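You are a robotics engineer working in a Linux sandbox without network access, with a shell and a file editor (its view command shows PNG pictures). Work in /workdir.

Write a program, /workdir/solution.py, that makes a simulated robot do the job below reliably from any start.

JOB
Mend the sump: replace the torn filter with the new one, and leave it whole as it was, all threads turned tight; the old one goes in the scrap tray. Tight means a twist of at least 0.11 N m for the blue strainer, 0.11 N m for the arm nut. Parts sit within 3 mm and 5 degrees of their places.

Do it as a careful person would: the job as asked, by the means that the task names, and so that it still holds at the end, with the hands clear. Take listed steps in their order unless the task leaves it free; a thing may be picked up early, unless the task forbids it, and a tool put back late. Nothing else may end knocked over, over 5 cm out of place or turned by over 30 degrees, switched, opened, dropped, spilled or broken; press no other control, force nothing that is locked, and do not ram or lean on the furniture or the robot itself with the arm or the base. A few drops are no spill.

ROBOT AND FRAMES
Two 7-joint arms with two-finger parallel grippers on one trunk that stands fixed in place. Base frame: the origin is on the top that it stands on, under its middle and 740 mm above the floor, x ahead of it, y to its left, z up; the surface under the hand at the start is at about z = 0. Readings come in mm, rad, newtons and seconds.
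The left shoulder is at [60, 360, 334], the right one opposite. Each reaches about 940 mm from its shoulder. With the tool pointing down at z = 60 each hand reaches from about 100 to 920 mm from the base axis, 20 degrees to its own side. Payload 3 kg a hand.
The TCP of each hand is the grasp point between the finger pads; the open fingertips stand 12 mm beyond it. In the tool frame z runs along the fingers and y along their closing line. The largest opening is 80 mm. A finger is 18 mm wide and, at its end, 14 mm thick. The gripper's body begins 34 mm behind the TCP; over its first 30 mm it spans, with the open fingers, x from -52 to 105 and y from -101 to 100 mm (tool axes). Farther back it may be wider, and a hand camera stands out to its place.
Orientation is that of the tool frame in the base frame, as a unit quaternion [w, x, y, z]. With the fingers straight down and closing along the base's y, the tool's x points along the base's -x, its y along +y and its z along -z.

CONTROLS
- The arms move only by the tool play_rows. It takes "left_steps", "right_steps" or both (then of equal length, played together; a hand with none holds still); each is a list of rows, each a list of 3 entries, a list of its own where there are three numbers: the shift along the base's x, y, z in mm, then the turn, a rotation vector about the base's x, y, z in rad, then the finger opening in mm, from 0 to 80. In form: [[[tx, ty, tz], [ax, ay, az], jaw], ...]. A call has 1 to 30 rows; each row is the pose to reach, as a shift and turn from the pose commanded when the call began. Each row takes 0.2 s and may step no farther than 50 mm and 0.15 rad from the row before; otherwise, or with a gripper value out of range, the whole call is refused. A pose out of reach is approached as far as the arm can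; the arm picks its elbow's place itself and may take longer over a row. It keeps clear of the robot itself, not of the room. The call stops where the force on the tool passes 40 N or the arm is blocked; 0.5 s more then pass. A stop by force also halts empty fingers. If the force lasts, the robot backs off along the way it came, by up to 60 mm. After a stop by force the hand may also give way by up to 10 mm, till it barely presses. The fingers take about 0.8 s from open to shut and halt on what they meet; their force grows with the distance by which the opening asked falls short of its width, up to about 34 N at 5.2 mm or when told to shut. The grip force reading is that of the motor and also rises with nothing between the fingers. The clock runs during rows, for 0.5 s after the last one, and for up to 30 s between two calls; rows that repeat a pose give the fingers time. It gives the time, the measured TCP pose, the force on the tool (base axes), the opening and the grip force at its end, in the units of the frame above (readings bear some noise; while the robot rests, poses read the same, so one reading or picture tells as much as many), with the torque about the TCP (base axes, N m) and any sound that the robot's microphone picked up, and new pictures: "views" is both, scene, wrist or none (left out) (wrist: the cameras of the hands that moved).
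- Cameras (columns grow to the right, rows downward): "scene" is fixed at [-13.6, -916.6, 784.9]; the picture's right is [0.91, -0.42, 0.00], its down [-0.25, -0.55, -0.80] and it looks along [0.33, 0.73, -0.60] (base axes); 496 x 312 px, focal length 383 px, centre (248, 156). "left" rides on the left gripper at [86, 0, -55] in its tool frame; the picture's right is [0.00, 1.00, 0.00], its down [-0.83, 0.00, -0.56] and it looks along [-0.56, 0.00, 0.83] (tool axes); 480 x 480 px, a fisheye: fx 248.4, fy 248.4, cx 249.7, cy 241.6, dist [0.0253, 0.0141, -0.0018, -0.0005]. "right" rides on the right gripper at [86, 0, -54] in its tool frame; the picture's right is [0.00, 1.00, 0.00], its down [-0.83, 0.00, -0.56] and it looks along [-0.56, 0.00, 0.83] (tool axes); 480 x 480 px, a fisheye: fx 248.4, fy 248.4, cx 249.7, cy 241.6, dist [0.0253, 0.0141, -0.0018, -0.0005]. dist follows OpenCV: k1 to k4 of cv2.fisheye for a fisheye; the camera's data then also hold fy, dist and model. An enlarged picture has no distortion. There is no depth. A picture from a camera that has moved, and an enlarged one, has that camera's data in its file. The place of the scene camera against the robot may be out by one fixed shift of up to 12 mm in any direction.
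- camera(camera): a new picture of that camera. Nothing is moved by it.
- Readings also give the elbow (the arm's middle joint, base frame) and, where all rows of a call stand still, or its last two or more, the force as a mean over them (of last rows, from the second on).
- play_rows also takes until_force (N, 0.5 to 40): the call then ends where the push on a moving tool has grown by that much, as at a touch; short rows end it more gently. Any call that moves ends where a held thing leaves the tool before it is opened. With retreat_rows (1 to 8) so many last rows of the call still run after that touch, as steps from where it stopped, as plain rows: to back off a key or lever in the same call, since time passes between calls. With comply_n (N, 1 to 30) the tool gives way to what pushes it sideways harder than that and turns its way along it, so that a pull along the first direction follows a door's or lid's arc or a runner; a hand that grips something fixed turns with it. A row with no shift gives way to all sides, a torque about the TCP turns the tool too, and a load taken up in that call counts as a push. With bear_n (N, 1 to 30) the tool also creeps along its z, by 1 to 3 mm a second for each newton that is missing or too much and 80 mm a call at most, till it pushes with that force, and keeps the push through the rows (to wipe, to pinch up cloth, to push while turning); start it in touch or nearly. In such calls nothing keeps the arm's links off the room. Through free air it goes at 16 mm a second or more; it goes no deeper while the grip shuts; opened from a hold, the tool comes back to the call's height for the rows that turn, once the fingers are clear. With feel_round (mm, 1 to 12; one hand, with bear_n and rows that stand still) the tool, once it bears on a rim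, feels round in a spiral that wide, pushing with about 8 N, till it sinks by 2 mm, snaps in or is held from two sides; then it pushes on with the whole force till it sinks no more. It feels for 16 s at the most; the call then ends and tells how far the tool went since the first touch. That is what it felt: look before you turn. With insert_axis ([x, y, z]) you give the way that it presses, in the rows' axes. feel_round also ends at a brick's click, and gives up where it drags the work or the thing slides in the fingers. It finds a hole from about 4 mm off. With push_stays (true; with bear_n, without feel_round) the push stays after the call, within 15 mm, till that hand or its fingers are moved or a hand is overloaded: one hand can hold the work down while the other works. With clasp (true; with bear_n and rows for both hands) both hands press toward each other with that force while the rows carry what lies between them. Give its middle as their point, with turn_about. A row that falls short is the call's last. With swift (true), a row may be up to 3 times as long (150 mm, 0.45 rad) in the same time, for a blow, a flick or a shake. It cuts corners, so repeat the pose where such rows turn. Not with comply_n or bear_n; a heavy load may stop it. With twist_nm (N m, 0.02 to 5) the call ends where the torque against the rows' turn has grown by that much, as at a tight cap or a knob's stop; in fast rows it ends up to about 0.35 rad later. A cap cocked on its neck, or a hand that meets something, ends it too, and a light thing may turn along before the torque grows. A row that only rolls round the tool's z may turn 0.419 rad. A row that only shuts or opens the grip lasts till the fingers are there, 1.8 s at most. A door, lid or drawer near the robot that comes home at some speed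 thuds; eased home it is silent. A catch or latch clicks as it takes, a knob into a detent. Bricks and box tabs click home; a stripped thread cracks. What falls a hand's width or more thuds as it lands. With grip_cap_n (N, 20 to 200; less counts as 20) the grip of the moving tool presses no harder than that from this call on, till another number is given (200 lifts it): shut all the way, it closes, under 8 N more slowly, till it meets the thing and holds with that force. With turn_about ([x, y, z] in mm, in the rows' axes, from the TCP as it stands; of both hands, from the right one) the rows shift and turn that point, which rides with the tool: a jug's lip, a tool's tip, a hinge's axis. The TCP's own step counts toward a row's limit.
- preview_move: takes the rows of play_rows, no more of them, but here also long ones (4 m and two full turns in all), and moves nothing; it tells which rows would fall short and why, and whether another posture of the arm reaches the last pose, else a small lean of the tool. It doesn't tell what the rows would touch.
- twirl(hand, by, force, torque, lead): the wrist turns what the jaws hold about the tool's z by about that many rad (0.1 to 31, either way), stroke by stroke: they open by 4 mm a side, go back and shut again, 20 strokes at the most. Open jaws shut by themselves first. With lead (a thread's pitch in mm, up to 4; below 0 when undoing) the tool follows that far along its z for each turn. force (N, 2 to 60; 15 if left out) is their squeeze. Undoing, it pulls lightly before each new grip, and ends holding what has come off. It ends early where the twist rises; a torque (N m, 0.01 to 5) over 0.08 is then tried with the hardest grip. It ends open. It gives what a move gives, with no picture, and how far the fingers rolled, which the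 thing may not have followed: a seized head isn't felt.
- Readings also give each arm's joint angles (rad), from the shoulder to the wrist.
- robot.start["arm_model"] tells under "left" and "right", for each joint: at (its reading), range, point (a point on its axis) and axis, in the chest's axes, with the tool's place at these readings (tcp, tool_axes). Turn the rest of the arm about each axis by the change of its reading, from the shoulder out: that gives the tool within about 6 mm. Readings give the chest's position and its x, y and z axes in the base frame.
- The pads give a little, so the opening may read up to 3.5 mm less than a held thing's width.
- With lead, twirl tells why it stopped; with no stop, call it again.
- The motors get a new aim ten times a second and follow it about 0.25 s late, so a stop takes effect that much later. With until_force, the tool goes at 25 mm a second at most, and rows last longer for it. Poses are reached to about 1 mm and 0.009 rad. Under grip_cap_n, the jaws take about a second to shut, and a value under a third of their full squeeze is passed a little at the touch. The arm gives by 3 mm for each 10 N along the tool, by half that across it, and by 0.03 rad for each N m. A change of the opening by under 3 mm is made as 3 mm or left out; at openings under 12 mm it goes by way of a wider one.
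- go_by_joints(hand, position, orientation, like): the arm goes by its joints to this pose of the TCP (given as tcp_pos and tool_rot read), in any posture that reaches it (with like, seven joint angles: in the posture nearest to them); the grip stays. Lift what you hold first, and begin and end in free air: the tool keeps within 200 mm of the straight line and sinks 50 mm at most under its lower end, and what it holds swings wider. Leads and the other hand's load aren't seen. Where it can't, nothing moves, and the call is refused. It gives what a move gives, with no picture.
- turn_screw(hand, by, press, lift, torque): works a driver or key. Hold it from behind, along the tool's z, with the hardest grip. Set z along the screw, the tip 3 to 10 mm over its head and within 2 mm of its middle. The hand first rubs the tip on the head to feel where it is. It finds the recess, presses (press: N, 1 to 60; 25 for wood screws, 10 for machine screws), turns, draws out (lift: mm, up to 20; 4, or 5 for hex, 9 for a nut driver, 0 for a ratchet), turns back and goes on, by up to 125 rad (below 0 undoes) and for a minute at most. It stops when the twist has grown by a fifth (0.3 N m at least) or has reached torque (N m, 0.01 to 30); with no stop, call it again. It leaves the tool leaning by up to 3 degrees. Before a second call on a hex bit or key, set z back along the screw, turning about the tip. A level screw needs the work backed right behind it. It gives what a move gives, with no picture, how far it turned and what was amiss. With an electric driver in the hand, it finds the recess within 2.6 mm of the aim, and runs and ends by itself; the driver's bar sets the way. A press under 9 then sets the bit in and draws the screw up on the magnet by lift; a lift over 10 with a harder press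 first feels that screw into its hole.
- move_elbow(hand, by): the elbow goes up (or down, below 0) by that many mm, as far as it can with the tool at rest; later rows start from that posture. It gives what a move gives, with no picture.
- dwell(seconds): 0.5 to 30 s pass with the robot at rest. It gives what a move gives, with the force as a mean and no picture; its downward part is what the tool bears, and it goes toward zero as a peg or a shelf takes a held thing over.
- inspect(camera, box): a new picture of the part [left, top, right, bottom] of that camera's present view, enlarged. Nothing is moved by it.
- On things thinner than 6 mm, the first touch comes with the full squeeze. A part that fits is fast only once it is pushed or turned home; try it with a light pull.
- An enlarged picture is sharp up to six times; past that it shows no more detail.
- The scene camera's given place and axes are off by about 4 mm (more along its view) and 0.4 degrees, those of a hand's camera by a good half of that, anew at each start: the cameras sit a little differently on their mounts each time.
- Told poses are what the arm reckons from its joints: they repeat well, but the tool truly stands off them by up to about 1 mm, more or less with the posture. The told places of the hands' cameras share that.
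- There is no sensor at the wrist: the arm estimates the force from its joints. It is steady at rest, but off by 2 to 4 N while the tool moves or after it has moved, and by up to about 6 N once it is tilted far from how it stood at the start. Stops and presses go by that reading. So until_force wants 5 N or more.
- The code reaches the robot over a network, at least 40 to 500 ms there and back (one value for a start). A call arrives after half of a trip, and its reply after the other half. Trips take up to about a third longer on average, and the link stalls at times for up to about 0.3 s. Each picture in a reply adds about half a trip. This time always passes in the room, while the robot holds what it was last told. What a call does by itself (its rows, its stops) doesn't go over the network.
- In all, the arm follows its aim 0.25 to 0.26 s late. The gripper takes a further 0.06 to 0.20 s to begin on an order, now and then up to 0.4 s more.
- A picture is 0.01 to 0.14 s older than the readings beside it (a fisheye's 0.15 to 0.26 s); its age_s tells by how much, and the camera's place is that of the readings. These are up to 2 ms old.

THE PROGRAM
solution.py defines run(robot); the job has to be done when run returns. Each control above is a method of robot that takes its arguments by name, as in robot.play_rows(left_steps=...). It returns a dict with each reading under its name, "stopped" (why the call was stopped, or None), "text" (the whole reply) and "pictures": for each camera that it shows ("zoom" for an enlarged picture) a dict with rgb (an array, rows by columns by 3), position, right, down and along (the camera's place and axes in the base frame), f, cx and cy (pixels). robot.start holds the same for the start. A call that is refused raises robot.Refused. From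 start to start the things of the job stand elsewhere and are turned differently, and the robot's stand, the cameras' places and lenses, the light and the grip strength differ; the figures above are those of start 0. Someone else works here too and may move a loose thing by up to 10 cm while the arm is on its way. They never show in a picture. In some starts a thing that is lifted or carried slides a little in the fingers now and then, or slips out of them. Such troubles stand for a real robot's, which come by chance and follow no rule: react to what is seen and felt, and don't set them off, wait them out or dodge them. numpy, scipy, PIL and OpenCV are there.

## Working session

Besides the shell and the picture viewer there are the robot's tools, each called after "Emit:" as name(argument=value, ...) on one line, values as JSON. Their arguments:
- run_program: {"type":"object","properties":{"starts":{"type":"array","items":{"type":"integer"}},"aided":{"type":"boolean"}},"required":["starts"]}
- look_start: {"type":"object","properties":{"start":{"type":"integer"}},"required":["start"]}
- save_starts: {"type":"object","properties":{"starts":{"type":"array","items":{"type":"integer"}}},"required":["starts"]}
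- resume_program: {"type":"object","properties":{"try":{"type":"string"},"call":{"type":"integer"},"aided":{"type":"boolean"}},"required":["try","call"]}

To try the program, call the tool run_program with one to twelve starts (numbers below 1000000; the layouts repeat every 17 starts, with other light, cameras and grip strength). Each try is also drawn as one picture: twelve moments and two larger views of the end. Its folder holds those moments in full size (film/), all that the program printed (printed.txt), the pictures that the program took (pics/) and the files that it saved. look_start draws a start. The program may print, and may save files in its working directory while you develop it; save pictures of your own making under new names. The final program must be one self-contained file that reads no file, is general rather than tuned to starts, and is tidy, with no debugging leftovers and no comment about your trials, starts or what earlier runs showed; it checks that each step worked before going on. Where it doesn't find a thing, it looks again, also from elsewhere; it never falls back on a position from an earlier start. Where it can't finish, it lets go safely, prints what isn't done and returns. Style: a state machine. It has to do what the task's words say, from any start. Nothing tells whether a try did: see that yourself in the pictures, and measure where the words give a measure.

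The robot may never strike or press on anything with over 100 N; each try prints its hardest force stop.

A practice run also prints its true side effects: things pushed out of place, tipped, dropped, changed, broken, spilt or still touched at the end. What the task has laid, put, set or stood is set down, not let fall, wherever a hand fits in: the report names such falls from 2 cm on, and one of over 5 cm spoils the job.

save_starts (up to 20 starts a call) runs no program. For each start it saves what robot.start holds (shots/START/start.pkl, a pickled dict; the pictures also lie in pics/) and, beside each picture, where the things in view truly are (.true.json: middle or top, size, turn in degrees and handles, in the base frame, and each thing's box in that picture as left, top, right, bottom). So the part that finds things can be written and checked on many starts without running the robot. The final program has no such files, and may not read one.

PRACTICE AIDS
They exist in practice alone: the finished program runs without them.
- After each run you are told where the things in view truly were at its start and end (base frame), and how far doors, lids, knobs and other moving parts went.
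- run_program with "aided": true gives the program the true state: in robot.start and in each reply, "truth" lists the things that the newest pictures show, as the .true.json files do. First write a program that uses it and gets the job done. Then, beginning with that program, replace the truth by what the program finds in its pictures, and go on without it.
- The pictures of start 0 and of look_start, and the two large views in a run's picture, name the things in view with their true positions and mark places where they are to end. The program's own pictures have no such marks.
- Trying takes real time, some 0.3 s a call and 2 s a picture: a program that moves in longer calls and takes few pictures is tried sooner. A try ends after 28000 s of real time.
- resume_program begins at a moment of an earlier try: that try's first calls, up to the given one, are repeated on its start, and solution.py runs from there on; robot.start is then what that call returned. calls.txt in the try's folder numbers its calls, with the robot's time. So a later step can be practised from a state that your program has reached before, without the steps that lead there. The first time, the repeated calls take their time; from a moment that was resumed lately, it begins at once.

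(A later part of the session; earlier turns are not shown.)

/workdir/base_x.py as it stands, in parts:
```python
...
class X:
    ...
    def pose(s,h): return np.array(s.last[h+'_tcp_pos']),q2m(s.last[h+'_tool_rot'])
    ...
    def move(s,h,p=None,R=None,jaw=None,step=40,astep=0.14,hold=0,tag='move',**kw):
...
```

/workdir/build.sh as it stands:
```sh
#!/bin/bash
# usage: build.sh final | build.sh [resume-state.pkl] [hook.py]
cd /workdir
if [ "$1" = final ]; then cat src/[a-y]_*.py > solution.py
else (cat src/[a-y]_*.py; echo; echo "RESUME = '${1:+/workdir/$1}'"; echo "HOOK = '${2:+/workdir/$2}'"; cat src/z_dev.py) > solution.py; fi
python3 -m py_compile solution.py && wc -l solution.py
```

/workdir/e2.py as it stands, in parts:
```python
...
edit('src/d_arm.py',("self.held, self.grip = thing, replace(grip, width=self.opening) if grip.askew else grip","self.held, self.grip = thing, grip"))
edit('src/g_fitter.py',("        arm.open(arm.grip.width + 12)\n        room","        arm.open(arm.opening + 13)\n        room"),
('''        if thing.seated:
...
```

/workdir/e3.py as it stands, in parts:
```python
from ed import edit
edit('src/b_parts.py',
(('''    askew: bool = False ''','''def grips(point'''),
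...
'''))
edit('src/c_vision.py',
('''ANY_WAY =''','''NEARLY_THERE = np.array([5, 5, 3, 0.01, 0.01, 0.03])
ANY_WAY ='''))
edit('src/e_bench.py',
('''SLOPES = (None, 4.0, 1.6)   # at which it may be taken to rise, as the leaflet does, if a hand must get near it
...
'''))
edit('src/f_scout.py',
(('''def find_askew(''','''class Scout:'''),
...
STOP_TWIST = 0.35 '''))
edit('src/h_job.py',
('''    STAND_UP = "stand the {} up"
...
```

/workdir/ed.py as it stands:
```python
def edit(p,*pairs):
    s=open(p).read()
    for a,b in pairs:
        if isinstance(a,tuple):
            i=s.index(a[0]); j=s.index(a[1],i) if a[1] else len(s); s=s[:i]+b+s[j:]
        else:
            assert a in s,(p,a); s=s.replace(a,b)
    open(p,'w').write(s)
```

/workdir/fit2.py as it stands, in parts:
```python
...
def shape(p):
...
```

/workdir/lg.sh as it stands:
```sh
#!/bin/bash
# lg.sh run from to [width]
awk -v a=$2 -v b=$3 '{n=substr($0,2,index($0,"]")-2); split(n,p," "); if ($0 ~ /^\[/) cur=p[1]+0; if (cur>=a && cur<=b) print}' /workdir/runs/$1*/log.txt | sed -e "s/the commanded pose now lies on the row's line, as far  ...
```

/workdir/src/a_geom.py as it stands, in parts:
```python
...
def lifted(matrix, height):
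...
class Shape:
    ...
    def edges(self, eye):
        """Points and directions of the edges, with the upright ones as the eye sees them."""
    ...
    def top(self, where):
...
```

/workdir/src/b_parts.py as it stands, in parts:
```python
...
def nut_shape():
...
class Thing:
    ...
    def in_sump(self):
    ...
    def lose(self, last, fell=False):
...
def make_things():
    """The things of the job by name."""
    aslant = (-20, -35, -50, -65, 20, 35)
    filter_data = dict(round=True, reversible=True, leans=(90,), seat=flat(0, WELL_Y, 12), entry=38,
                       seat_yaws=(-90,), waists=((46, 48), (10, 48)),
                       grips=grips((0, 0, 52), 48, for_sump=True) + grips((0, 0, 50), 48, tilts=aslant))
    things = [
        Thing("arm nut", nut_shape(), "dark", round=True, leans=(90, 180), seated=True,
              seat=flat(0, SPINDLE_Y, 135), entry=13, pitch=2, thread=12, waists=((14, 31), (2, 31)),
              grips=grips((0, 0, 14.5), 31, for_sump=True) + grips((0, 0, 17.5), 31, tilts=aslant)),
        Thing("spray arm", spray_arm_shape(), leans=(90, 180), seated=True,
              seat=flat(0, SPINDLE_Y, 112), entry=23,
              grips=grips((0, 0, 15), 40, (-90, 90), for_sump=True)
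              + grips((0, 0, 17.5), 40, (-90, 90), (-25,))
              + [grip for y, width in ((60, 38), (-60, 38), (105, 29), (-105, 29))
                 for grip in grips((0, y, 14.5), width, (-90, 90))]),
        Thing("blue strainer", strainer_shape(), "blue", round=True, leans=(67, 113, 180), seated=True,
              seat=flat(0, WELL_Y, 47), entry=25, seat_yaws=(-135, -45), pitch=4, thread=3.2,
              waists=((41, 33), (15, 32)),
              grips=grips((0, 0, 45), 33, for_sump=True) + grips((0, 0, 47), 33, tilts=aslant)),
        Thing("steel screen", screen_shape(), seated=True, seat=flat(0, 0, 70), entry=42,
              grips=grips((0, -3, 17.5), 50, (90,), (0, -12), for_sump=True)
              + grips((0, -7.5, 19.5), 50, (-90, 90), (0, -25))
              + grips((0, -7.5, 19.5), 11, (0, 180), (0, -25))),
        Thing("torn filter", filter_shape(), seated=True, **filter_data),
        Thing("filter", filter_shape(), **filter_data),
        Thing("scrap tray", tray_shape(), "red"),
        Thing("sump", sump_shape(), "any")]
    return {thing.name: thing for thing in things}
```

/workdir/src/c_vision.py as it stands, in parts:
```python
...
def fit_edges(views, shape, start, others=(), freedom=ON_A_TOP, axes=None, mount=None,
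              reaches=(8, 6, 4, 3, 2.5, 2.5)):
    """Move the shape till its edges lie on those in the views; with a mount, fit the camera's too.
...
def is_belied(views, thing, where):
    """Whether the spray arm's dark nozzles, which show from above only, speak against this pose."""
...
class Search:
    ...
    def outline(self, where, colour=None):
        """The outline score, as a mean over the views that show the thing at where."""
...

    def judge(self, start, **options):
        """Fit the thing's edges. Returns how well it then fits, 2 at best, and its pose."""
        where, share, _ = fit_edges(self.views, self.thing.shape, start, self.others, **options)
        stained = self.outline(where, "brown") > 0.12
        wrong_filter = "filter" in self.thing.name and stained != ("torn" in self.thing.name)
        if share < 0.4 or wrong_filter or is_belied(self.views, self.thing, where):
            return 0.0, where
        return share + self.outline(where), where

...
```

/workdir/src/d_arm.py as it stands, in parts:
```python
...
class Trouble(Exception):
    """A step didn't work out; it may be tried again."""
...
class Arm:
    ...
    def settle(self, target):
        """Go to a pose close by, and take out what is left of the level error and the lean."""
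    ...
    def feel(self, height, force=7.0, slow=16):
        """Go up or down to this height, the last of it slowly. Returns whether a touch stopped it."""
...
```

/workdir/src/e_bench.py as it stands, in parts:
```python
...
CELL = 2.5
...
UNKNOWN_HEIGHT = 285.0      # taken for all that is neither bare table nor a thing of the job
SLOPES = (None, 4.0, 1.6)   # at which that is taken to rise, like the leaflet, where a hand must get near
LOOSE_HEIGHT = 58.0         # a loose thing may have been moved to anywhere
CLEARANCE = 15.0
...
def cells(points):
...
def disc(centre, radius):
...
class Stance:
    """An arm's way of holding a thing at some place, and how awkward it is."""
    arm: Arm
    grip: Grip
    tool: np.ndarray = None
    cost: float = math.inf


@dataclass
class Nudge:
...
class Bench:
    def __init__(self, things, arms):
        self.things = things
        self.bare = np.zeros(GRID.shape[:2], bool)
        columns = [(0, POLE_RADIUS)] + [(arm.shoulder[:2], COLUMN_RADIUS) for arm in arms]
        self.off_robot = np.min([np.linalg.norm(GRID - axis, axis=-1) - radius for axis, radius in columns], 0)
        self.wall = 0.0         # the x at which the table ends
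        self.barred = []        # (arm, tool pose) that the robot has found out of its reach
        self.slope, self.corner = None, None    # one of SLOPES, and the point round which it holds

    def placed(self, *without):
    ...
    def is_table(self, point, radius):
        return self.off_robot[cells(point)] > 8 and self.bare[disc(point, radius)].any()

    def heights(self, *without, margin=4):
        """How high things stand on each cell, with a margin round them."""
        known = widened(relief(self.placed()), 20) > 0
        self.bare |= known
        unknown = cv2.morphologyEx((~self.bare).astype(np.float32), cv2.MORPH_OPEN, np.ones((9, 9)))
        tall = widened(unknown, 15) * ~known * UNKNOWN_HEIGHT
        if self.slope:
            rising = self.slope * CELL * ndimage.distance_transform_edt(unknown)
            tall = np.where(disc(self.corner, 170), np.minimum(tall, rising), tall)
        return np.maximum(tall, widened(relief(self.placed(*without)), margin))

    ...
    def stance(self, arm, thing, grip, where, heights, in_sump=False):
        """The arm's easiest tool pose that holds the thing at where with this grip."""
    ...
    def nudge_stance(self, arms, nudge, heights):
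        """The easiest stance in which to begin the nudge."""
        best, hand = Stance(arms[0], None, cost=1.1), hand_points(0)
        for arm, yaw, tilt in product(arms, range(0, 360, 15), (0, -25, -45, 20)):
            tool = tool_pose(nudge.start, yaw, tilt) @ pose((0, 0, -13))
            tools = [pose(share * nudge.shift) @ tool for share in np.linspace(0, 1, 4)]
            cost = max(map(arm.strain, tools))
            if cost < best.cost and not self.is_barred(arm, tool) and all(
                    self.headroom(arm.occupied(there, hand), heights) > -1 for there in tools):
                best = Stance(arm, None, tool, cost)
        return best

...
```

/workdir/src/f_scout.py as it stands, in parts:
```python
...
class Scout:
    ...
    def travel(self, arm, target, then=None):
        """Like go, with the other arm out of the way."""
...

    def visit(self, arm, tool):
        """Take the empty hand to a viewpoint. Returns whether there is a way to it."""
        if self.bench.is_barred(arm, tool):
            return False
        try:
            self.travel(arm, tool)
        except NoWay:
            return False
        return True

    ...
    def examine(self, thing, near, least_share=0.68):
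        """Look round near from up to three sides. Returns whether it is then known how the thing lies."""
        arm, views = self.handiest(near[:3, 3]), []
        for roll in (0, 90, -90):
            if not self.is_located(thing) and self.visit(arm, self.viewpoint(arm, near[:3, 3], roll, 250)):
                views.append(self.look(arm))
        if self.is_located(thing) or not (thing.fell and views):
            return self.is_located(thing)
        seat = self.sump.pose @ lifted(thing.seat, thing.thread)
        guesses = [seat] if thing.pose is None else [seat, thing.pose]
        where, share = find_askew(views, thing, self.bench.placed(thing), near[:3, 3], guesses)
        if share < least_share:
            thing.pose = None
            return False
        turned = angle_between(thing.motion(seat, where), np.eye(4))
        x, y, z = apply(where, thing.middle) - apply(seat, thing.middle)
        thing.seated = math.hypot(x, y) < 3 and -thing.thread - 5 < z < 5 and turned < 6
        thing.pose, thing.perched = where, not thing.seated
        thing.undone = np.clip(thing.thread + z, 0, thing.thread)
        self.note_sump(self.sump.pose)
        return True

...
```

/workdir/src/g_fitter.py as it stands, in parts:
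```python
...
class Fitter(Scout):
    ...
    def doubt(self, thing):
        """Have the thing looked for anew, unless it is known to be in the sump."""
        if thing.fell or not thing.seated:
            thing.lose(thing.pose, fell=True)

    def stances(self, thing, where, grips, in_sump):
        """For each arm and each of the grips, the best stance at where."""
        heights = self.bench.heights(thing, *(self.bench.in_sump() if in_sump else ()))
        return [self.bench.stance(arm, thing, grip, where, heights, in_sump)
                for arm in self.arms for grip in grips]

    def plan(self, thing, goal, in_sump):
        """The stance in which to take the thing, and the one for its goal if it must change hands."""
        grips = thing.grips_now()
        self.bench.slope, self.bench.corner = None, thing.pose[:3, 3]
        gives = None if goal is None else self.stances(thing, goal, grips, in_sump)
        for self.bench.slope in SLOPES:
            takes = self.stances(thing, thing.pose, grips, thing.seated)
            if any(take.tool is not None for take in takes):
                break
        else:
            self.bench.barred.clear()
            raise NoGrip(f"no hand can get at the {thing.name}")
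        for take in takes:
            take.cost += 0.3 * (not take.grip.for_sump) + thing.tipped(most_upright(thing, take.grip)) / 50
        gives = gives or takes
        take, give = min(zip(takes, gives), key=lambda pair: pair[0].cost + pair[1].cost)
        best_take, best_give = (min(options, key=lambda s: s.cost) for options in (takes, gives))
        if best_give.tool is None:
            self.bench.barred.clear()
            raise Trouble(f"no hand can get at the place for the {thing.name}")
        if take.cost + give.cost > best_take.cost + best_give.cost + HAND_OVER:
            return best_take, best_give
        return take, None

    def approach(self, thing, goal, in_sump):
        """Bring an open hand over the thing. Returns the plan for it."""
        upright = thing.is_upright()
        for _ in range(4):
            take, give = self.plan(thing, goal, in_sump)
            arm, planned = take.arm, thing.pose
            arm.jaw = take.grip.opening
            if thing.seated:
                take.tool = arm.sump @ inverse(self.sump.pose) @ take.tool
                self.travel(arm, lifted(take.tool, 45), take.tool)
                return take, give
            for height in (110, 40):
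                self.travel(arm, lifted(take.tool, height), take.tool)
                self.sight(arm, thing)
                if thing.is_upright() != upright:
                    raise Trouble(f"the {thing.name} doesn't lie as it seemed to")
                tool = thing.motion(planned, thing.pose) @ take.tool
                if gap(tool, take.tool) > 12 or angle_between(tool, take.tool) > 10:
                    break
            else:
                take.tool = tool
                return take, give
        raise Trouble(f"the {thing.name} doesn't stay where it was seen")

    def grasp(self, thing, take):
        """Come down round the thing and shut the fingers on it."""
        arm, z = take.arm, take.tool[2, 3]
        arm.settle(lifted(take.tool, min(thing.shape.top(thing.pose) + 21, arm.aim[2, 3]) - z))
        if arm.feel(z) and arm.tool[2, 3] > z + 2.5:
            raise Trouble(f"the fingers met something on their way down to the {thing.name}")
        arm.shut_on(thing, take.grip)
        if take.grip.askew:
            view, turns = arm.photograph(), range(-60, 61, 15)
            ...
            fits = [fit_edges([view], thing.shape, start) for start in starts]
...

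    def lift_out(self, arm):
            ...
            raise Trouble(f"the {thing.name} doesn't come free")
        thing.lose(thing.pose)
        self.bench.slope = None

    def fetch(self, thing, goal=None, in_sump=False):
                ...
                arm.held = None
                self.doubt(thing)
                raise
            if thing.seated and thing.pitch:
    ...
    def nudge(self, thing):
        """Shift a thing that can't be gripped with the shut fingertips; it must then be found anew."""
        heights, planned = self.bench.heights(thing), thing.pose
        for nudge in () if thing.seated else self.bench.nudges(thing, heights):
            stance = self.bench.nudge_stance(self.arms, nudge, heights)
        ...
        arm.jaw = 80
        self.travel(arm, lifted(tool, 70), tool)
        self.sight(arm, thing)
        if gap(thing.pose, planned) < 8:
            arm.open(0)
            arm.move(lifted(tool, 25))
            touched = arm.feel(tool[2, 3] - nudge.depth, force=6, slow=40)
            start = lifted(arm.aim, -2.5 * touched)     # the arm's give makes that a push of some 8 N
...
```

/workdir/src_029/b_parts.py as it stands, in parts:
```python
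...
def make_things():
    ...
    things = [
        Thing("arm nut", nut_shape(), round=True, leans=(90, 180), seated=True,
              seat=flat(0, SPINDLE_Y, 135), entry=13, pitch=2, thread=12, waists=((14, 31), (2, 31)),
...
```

View /workdir/t.png

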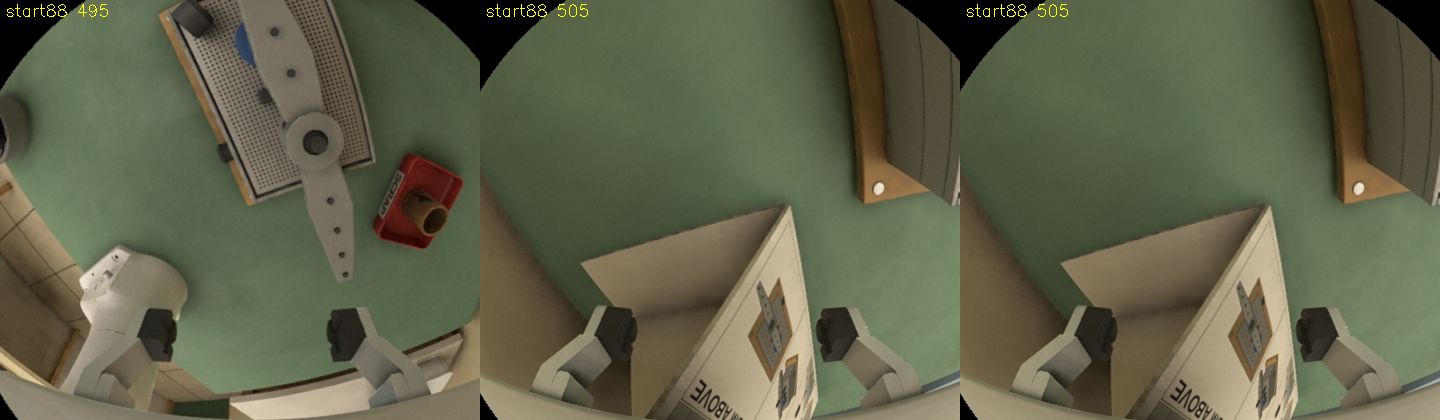

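```bash
cd /workdir && cat > e1.py <<'E'
from ed import edit
edit('src/b_parts.py',
('''Thing("arm nut", nut_shape(), "dark", round=True''','''Thing("arm nut", nut_shape(), round=True'''))
edit('src/c_vision.py',
(('''    def judge(self''','''        return share + self.outline(where), where'''),'''    def is_miscoloured(self, where):
        """Whether the colour at where is wrong for the thing: the nut is dark, and one filter is stained."""
        if "filter" in self.thing.name:
            return (self.outline(where, "brown") > 0.12) != ("torn" in self.thing.name)
        return self.thing.name == "arm nut" and self.outline(where, "dark") < 0.4

    def judge(self, start, **options):
        """Fit the thing's edges. Returns how well it then fits, 2 at best, and its pose."""
        where, share, _ = fit_edges(self.views, self.thing.shape, start, self.others, **options)
        if share < 0.4 or self.is_miscoloured(where) or is_belied(self.views, self.thing, where):
            return 0.0, where
'''))
edit('src/e_bench.py',
('''SLOPES = (None, 4.0, 1.6)   # at which that is taken to rise, like the leaflet, where a hand must get near
''','''SLOPES = (4.0, 1.6)         # at which that may rise instead, like the leaflet; a hand feels its way there
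'''),
('''    cost: float = math.inf

''','''    cost: float = math.inf
    unsure: bool = False        # whether there is room for the hand; it must feel its way down

'''),
('''        self.slope, self.corner = None, None    # one of SLOPES, and the point round which it holds
''',''),
('''    def heights(self, *without, margin=4):
''','''    def heights(self, *without, margin=4, slope=None):
'''),
('''        if self.slope:
            rising = self.slope * CELL * ndimage.distance_transform_edt(unknown)
            tall = np.where(disc(self.corner, 170), np.minimum(tall, rising), tall)
''','''        if slope:
            tall = np.minimum(tall, slope * CELL * ndimage.distance_transform_edt(unknown))
'''),
('''                best = Stance(arm, None, tool, cost)
''','''                best = Stance(arm, None, tool, cost, unsure=True)
'''))
edit('src/f_scout.py',
('''    def visit(self, arm, tool):
''','''    def hover(self, stance, height):
        """Bring the hand to about this height over a stance."""
        arm, target = stance.arm, lifted(stance.tool, height)
        self.travel(arm, target, stance.tool)
        if stance.unsure and arm.feel(max(target[2, 3], LOOSE_HEIGHT + 30)):
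            self.bench.barred.append((arm, stance.tool))
            raise Trouble(f"the {arm.side} hand met something on its way down")

    def visit(self, arm, tool):
'''))
edit('src/g_fitter.py',
('''    def stances(self, thing, where, grips, in_sump):
''','''    def stances(self, thing, where, grips, in_sump, slope=None):
'''),
('''(self.bench.in_sump() if in_sump else ()))
''','''(self.bench.in_sump() if in_sump else ()), slope=slope)
'''),
('''        self.bench.slope, self.bench.corner = None, thing.pose[:3, 3]
''',''),
('''        for self.bench.slope in SLOPES:
            takes = self.stances(thing, thing.pose, grips, thing.seated)
''','''        for slope in (None, *SLOPES):
            takes = self.stances(thing, thing.pose, grips, thing.seated, slope)
'''),
('''        else:
            self.bench.barred.clear()
            raise NoGrip''','''        else:
            raise NoGrip'''),
('''        for take in takes:
            take.cost +=''','''        for take in takes:
            take.unsure = slope is not None
            take.cost +='''),
('''                self.travel(arm, lifted(take.tool, 45), take.tool)
''','''                self.hover(take, 45)
'''),
('''                self.travel(arm, lifted(take.tool, height), take.tool)
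''','''                self.hover(take, height)
'''),
('''        arm.settle(lifted(take.tool, min(thing.shape.top(thing.pose) + 21, arm.aim[2, 3]) - z))
''','''        clear = math.inf if take.unsure else thing.shape.top(thing.pose) + 21
        arm.settle(lifted(take.tool, min(clear, arm.aim[2, 3]) - z))
'''),
('''        thing.lose(thing.pose)
        self.bench.slope = None
''','''        thing.lose(thing.pose)
'''),
('''self.bench.heights(thing), thing.pose
''','''self.bench.heights(thing, slope=SLOPES[-1]), thing.pose
'''),
('''            self.doubt(thing)
            raise Trouble(f"not even''','''            self.bench.barred.clear()
            self.doubt(thing)
            raise Trouble(f"not even'''),
('''        self.travel(arm, lifted(tool, 70), tool)
''','''        self.hover(stance, 60)
'''),
('''            arm.move(lifted(tool, 25))
''',''),
('''fell=True)
        self.bench.slope = None
''','''fell=True)
'''))
edit('src/h_job.py',('''        self.bench.slope = None
''',''))
E
python3 e1.py; grep -n "slope\|corner\b" src/[e-h]*.py; ./build.sh runs/047_start88/state492.pkl; sed -n '/def nudge(self/,/# -- holding/p' src/g_fitter.py
```

```text
src/e_bench.py:91:    def heights(self, *without, margin=4, slope=None):
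src/e_bench.py:97:        if slope:
src/e_bench.py:98:            tall = np.minimum(tall, slope * CELL * ndimage.distance_transform_edt(unknown))
src/e_bench.py:219:            """Rows through the stops, with a halt at each, so that no corner is cut."""
src/g_fitter.py:41:    def stances(self, thing, where, grips, in_sump, slope=None):
src/g_fitter.py:43:        heights = self.bench.heights(thing, *(self.bench.in_sump() if in_sump else ()), slope=slope)
src/g_fitter.py:51:        for slope in (None, *SLOPES):
src/g_fitter.py:52:            takes = self.stances(thing, thing.pose, grips, thing.seated, slope)
src/g_fitter.py:58:            take.unsure = slope is not None
src/g_fitter.py:145:        heights, planned = self.bench.heights(thing, slope=SLOPES[-1]), thing.pose
2204 solution.py
    def nudge(self, thing):
        """Shift a thing that can't be gripped with the shut fingertips; it must then be found anew."""
        heights, planned = self.bench.heights(thing, slope=SLOPES[-1]), thing.pose
        for nudge in () if thing.seated else self.bench.nudges(thing, heights):
            stance = self.bench.nudge_stance(self.arms, nudge, heights)
            if stance.tool is not None:
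                break
        else:
            self.bench.barred.clear()
            self.doubt(thing)
            raise Trouble(f"not even a fingertip can shift the {thing.name}")
        arm, tool = stance.arm, stance.tool
        arm.jaw = 80
        self.hover(stance, 60)
        self.sight(arm, thing)
        if gap(thing.pose, planned) < 8:
            arm.open(0)
            touched = arm.feel(tool[2, 3] - nudge.depth, force=6, slow=40)
            start = lifted(arm.aim, -2.5 * touched)     # the arm's give makes that a push of some 8 N
            arm.play([start] * 2 + arm.path(start, pose(nudge.shift) @ start, 5), until_force=20)
            arm.feel(arm.aim[2, 3] + 40, force=12)
            arm.open(80)
            thing.lose(pose(nudge.shift / 2) @ thing.pose, fell=True)

    # -- holding
```

Emit:
resume_program(try="047_start88", call=492, aided=true)

```text
start 88: the program ran to its end; ended at 1806 s after 439 calls; force stops 0; side effects: none; picture: runs/049_start88/film.png
truly, at the start (base frame, mm): filter middle [245.0, -350.0, 29.0], turned 87.0 degrees; steel screen middle [370.0, -150.0, 81.0], turned -90.0 degrees; spray arm middle [370.0, -195.0, 123.0], turned -90.0 degrees; blue strainer middle [370.0, -110.0, 72.0], turned -90.0 degrees; arm nut middle [370.0, -195.0, 146.0], turned -90.0 degrees; scrap tray top [523.0, -362.0, 4.0], turned -125.0 degrees; scrap tray middle [523.0, -362.0, 14.0], turned -125.0 degrees; sump leaflet middle [586.0, 138.0, 133.0], turned -90.0 degrees
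truly, at the end (base frame, mm): steel screen middle [371.0, -149.0, 81.0], turned -90.0 degrees; spray arm middle [370.0, -195.0, 123.0], turned 90.0 degrees; blue strainer middle [370.0, -110.0, 72.0], turned 139.0 degrees; arm nut middle [370.0, -195.0, 146.0], turned 12.0 degrees; torn filter middle [522.0, -364.0, 33.0], turned -158.0 degrees; scrap tray top [523.0, -362.0, 4.0], turned -125.0 degrees; sump leaflet middle [586.0, 138.0, 133.0], turned -90.0 degrees; scrap tray middle [523.0, -362.0, 14.0], turned -125.0 degrees
@567 SET_RIGHT arm nut: Trouble: no hand can get at the arm nut.
@567 NUDGE arm nut: Trouble: not even a fingertip can shift the arm nut.
@628 SET_RIGHT arm nut: Trouble: no hand can get at the arm nut.
@628 NUDGE arm nut: Trouble: not even a fingertip can shift the arm nut.
@762 SET_RIGHT arm nut: Trouble: the arm nut isn't where it was.
@913 PUT_IN arm nut: The arm nut is tight: it bore 0.41 N m.
@931 CHECK : The sump is mended.
```

```bash
cd /workdir; cp -r src src_049; ./lg.sh 049_start88 492 830 170 | sed 's/ J \[[^]]*\]//' | grep -E "STATE|PRINT|examine \[|plan" | grep -v RECOVER | head -60
```

```text
[492 0.0] STATE FIND arm nut
[501 837.0] examine [arm nut:None,(52.7 -278.3 15.4 y20.3 l90.0)] -> False 16.5s TRUE [325.0,-72.0,88.0] y-74.0 t86 [67.0,110.0]
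[548 938.7] examine [arm nut:(74.2 -267.7 14.7 y-138.6 l45.1),(52.7 -278.3 15.4 y20.3 l90.0),0.56] -> True 17.0s TRUE [325.0,-72.0,88.0] y-74.0 t86 [67.0,110.0]
[548 938.7] STATE TAKE_OFF spray arm
[548 938.7] plan [spray arm:(369.7 -195.0 112.0 y-0.1 l0.0),None,False] -> [<left (369.7 -195.0 127.0 y-90.1 l0.0) 0.01>,None] 0.0s
[567 991.2] STATE SET_RIGHT arm nut
[567 991.2] PRINT Trouble: no hand can get at the arm nut.
[567 991.2] STATE NUDGE arm nut
[567 991.2] PRINT Trouble: not even a fingertip can shift the arm nut.
[569 996.8] STATE FIND arm nut
[581 1023.1] examine [arm nut:None,(74.2 -267.7 14.7 y-138.6 l45.1)] -> False 21.4s TRUE [325.0,-72.0,88.0] y-74.0 t86 [67.0,110.0]
[628 1128.5] examine [arm nut:(54.9 -278.6 4.5 y31.8 l51.7),(74.2 -267.7 14.7 y-138.6 l45.1),0.56] -> True 21.5s TRUE [325.0,-72.0,88.0] y-74.0 t86 [67.0,110.0]
[628 1128.5] STATE SET_RIGHT arm nut
[628 1128.5] PRINT Trouble: no hand can get at the arm nut.
[628 1128.5] STATE NUDGE arm nut
[628 1128.5] PRINT Trouble: not even a fingertip can shift the arm nut.
[628 1128.5] STATE FIND arm nut
[637 1164.3] examine [arm nut:None,(54.9 -278.6 4.5 y31.8 l51.7)] -> False 20.1s TRUE [325.0,-72.0,88.0] y-74.0 t86 [67.0,110.0]
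[684 1270.9] examine [arm nut:(61.2 -286.3 8.2 y94.6 l89.7),(54.9 -278.6 4.5 y31.8 l51.7),0.56] -> True 19.5s TRUE [325.0,-72.0,88.0] y-74.0 t86 [67.0,110.0]
[684 1270.9] STATE SET_RIGHT arm nut
[684 1270.9] PRINT Trouble: no hand can get at the arm nut.
[684 1270.9] STATE NUDGE arm nut
[684 1270.9] PRINT Trouble: not even a fingertip can shift the arm nut.
[684 1270.9] STATE FIND arm nut
[693 1304.6] examine [arm nut:None,(61.2 -286.3 8.2 y94.6 l89.7)] -> False 19.3s TRUE [325.0,-72.0,88.0] y-74.0 t86 [67.0,110.0]
[740 1410.5] examine [arm nut:None,(61.2 -286.3 8.2 y94.6 l89.7),0.56] -> False 19.5s TRUE [325.0,-72.0,88.0] y-74.0 t86 [67.0,110.0]
[751 1449.4] examine [arm nut:(323.5 -71.7 79.3 y1.7 l3.7),(369.8 -150.0 0.0 y-0.1 l0.0),0.56] -> True 17.1s TRUE [325.0,-72.0,88.0] y-74.0 t86 [67.0,110.0]
[751 1449.4] STATE SET_RIGHT arm nut
[751 1449.4] plan [arm nut:(323.5 -71.7 79.3 y1.7 l3.7),None,False] -> [<right (323.8 -70.8 93.8 y92.6 l3.7) 0.01>,None] 0.1s
[762 1486.2] PRINT Trouble: the arm nut isn't where it was.
[764 1490.3] STATE FIND arm nut
[773 1503.5] examine [arm nut:(315.1 -74.6 86.5 y17.0 l86.5),(323.5 -71.0 77.5 y1.7 l3.6)] -> True 17.6s TRUE [325.0,-72.0,88.0] y-74.0 t86 [67.0,110.0]
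[773 1503.5] STATE SET_RIGHT arm nut
[773 1503.5] plan [arm nut:(315.1 -74.6 86.5 y17.0 l86.5),None,False] -> [<left (327.5 -71.7 92.5 y175.3 l26.0) 0.88>,None] 0.1s
[799 1564.5] STATE PUT_IN spray arm
[799 1564.5] plan [spray arm:(230.2 49.9 0.0 y-30.4 l0.0),(369.7 -195.0 112.0 y-0.1 l0.0),True] -> [<left (230.2 49.9 15.0 y-120.4 l0.0) 0.01>,None] 0.0s
[822 1596.0] STATE PUT_IN arm nut
[822 1596.0] plan [arm nut:(355.3 242.3 0.0 y-37.9 l0.0),(369.7 -195.0 135.0 y-0.1 l0.0),True] -> [<right (355.3 242.3 14.5 y108.9 l0.0) 0.00>,None] 0.1s
```

```bash
cd /workdir && cat > e1.py <<'E'
from ed import edit
edit('src/f_scout.py',
('''        if share < least_share:
''','''        if share < least_share or not self.bench.is_table(where[:3, 3], thing.radius + 15):
'''))
edit('src/e_bench.py',
('self.off_robot[cells(point)] > 8 and','self.off_robot[cells(point)] > 15 and'))
E
python3 e1.py; (echo "SALT=3; MOST=3; CHANCE=0.4; ONLY=()"; cat drops2.py) > hook.py; ./build.sh && python3 -u smoke.py | tail -3; ./build.sh "" hook.py
```

```text
2204 solution.py
smoke ok
2204 solution.py
```

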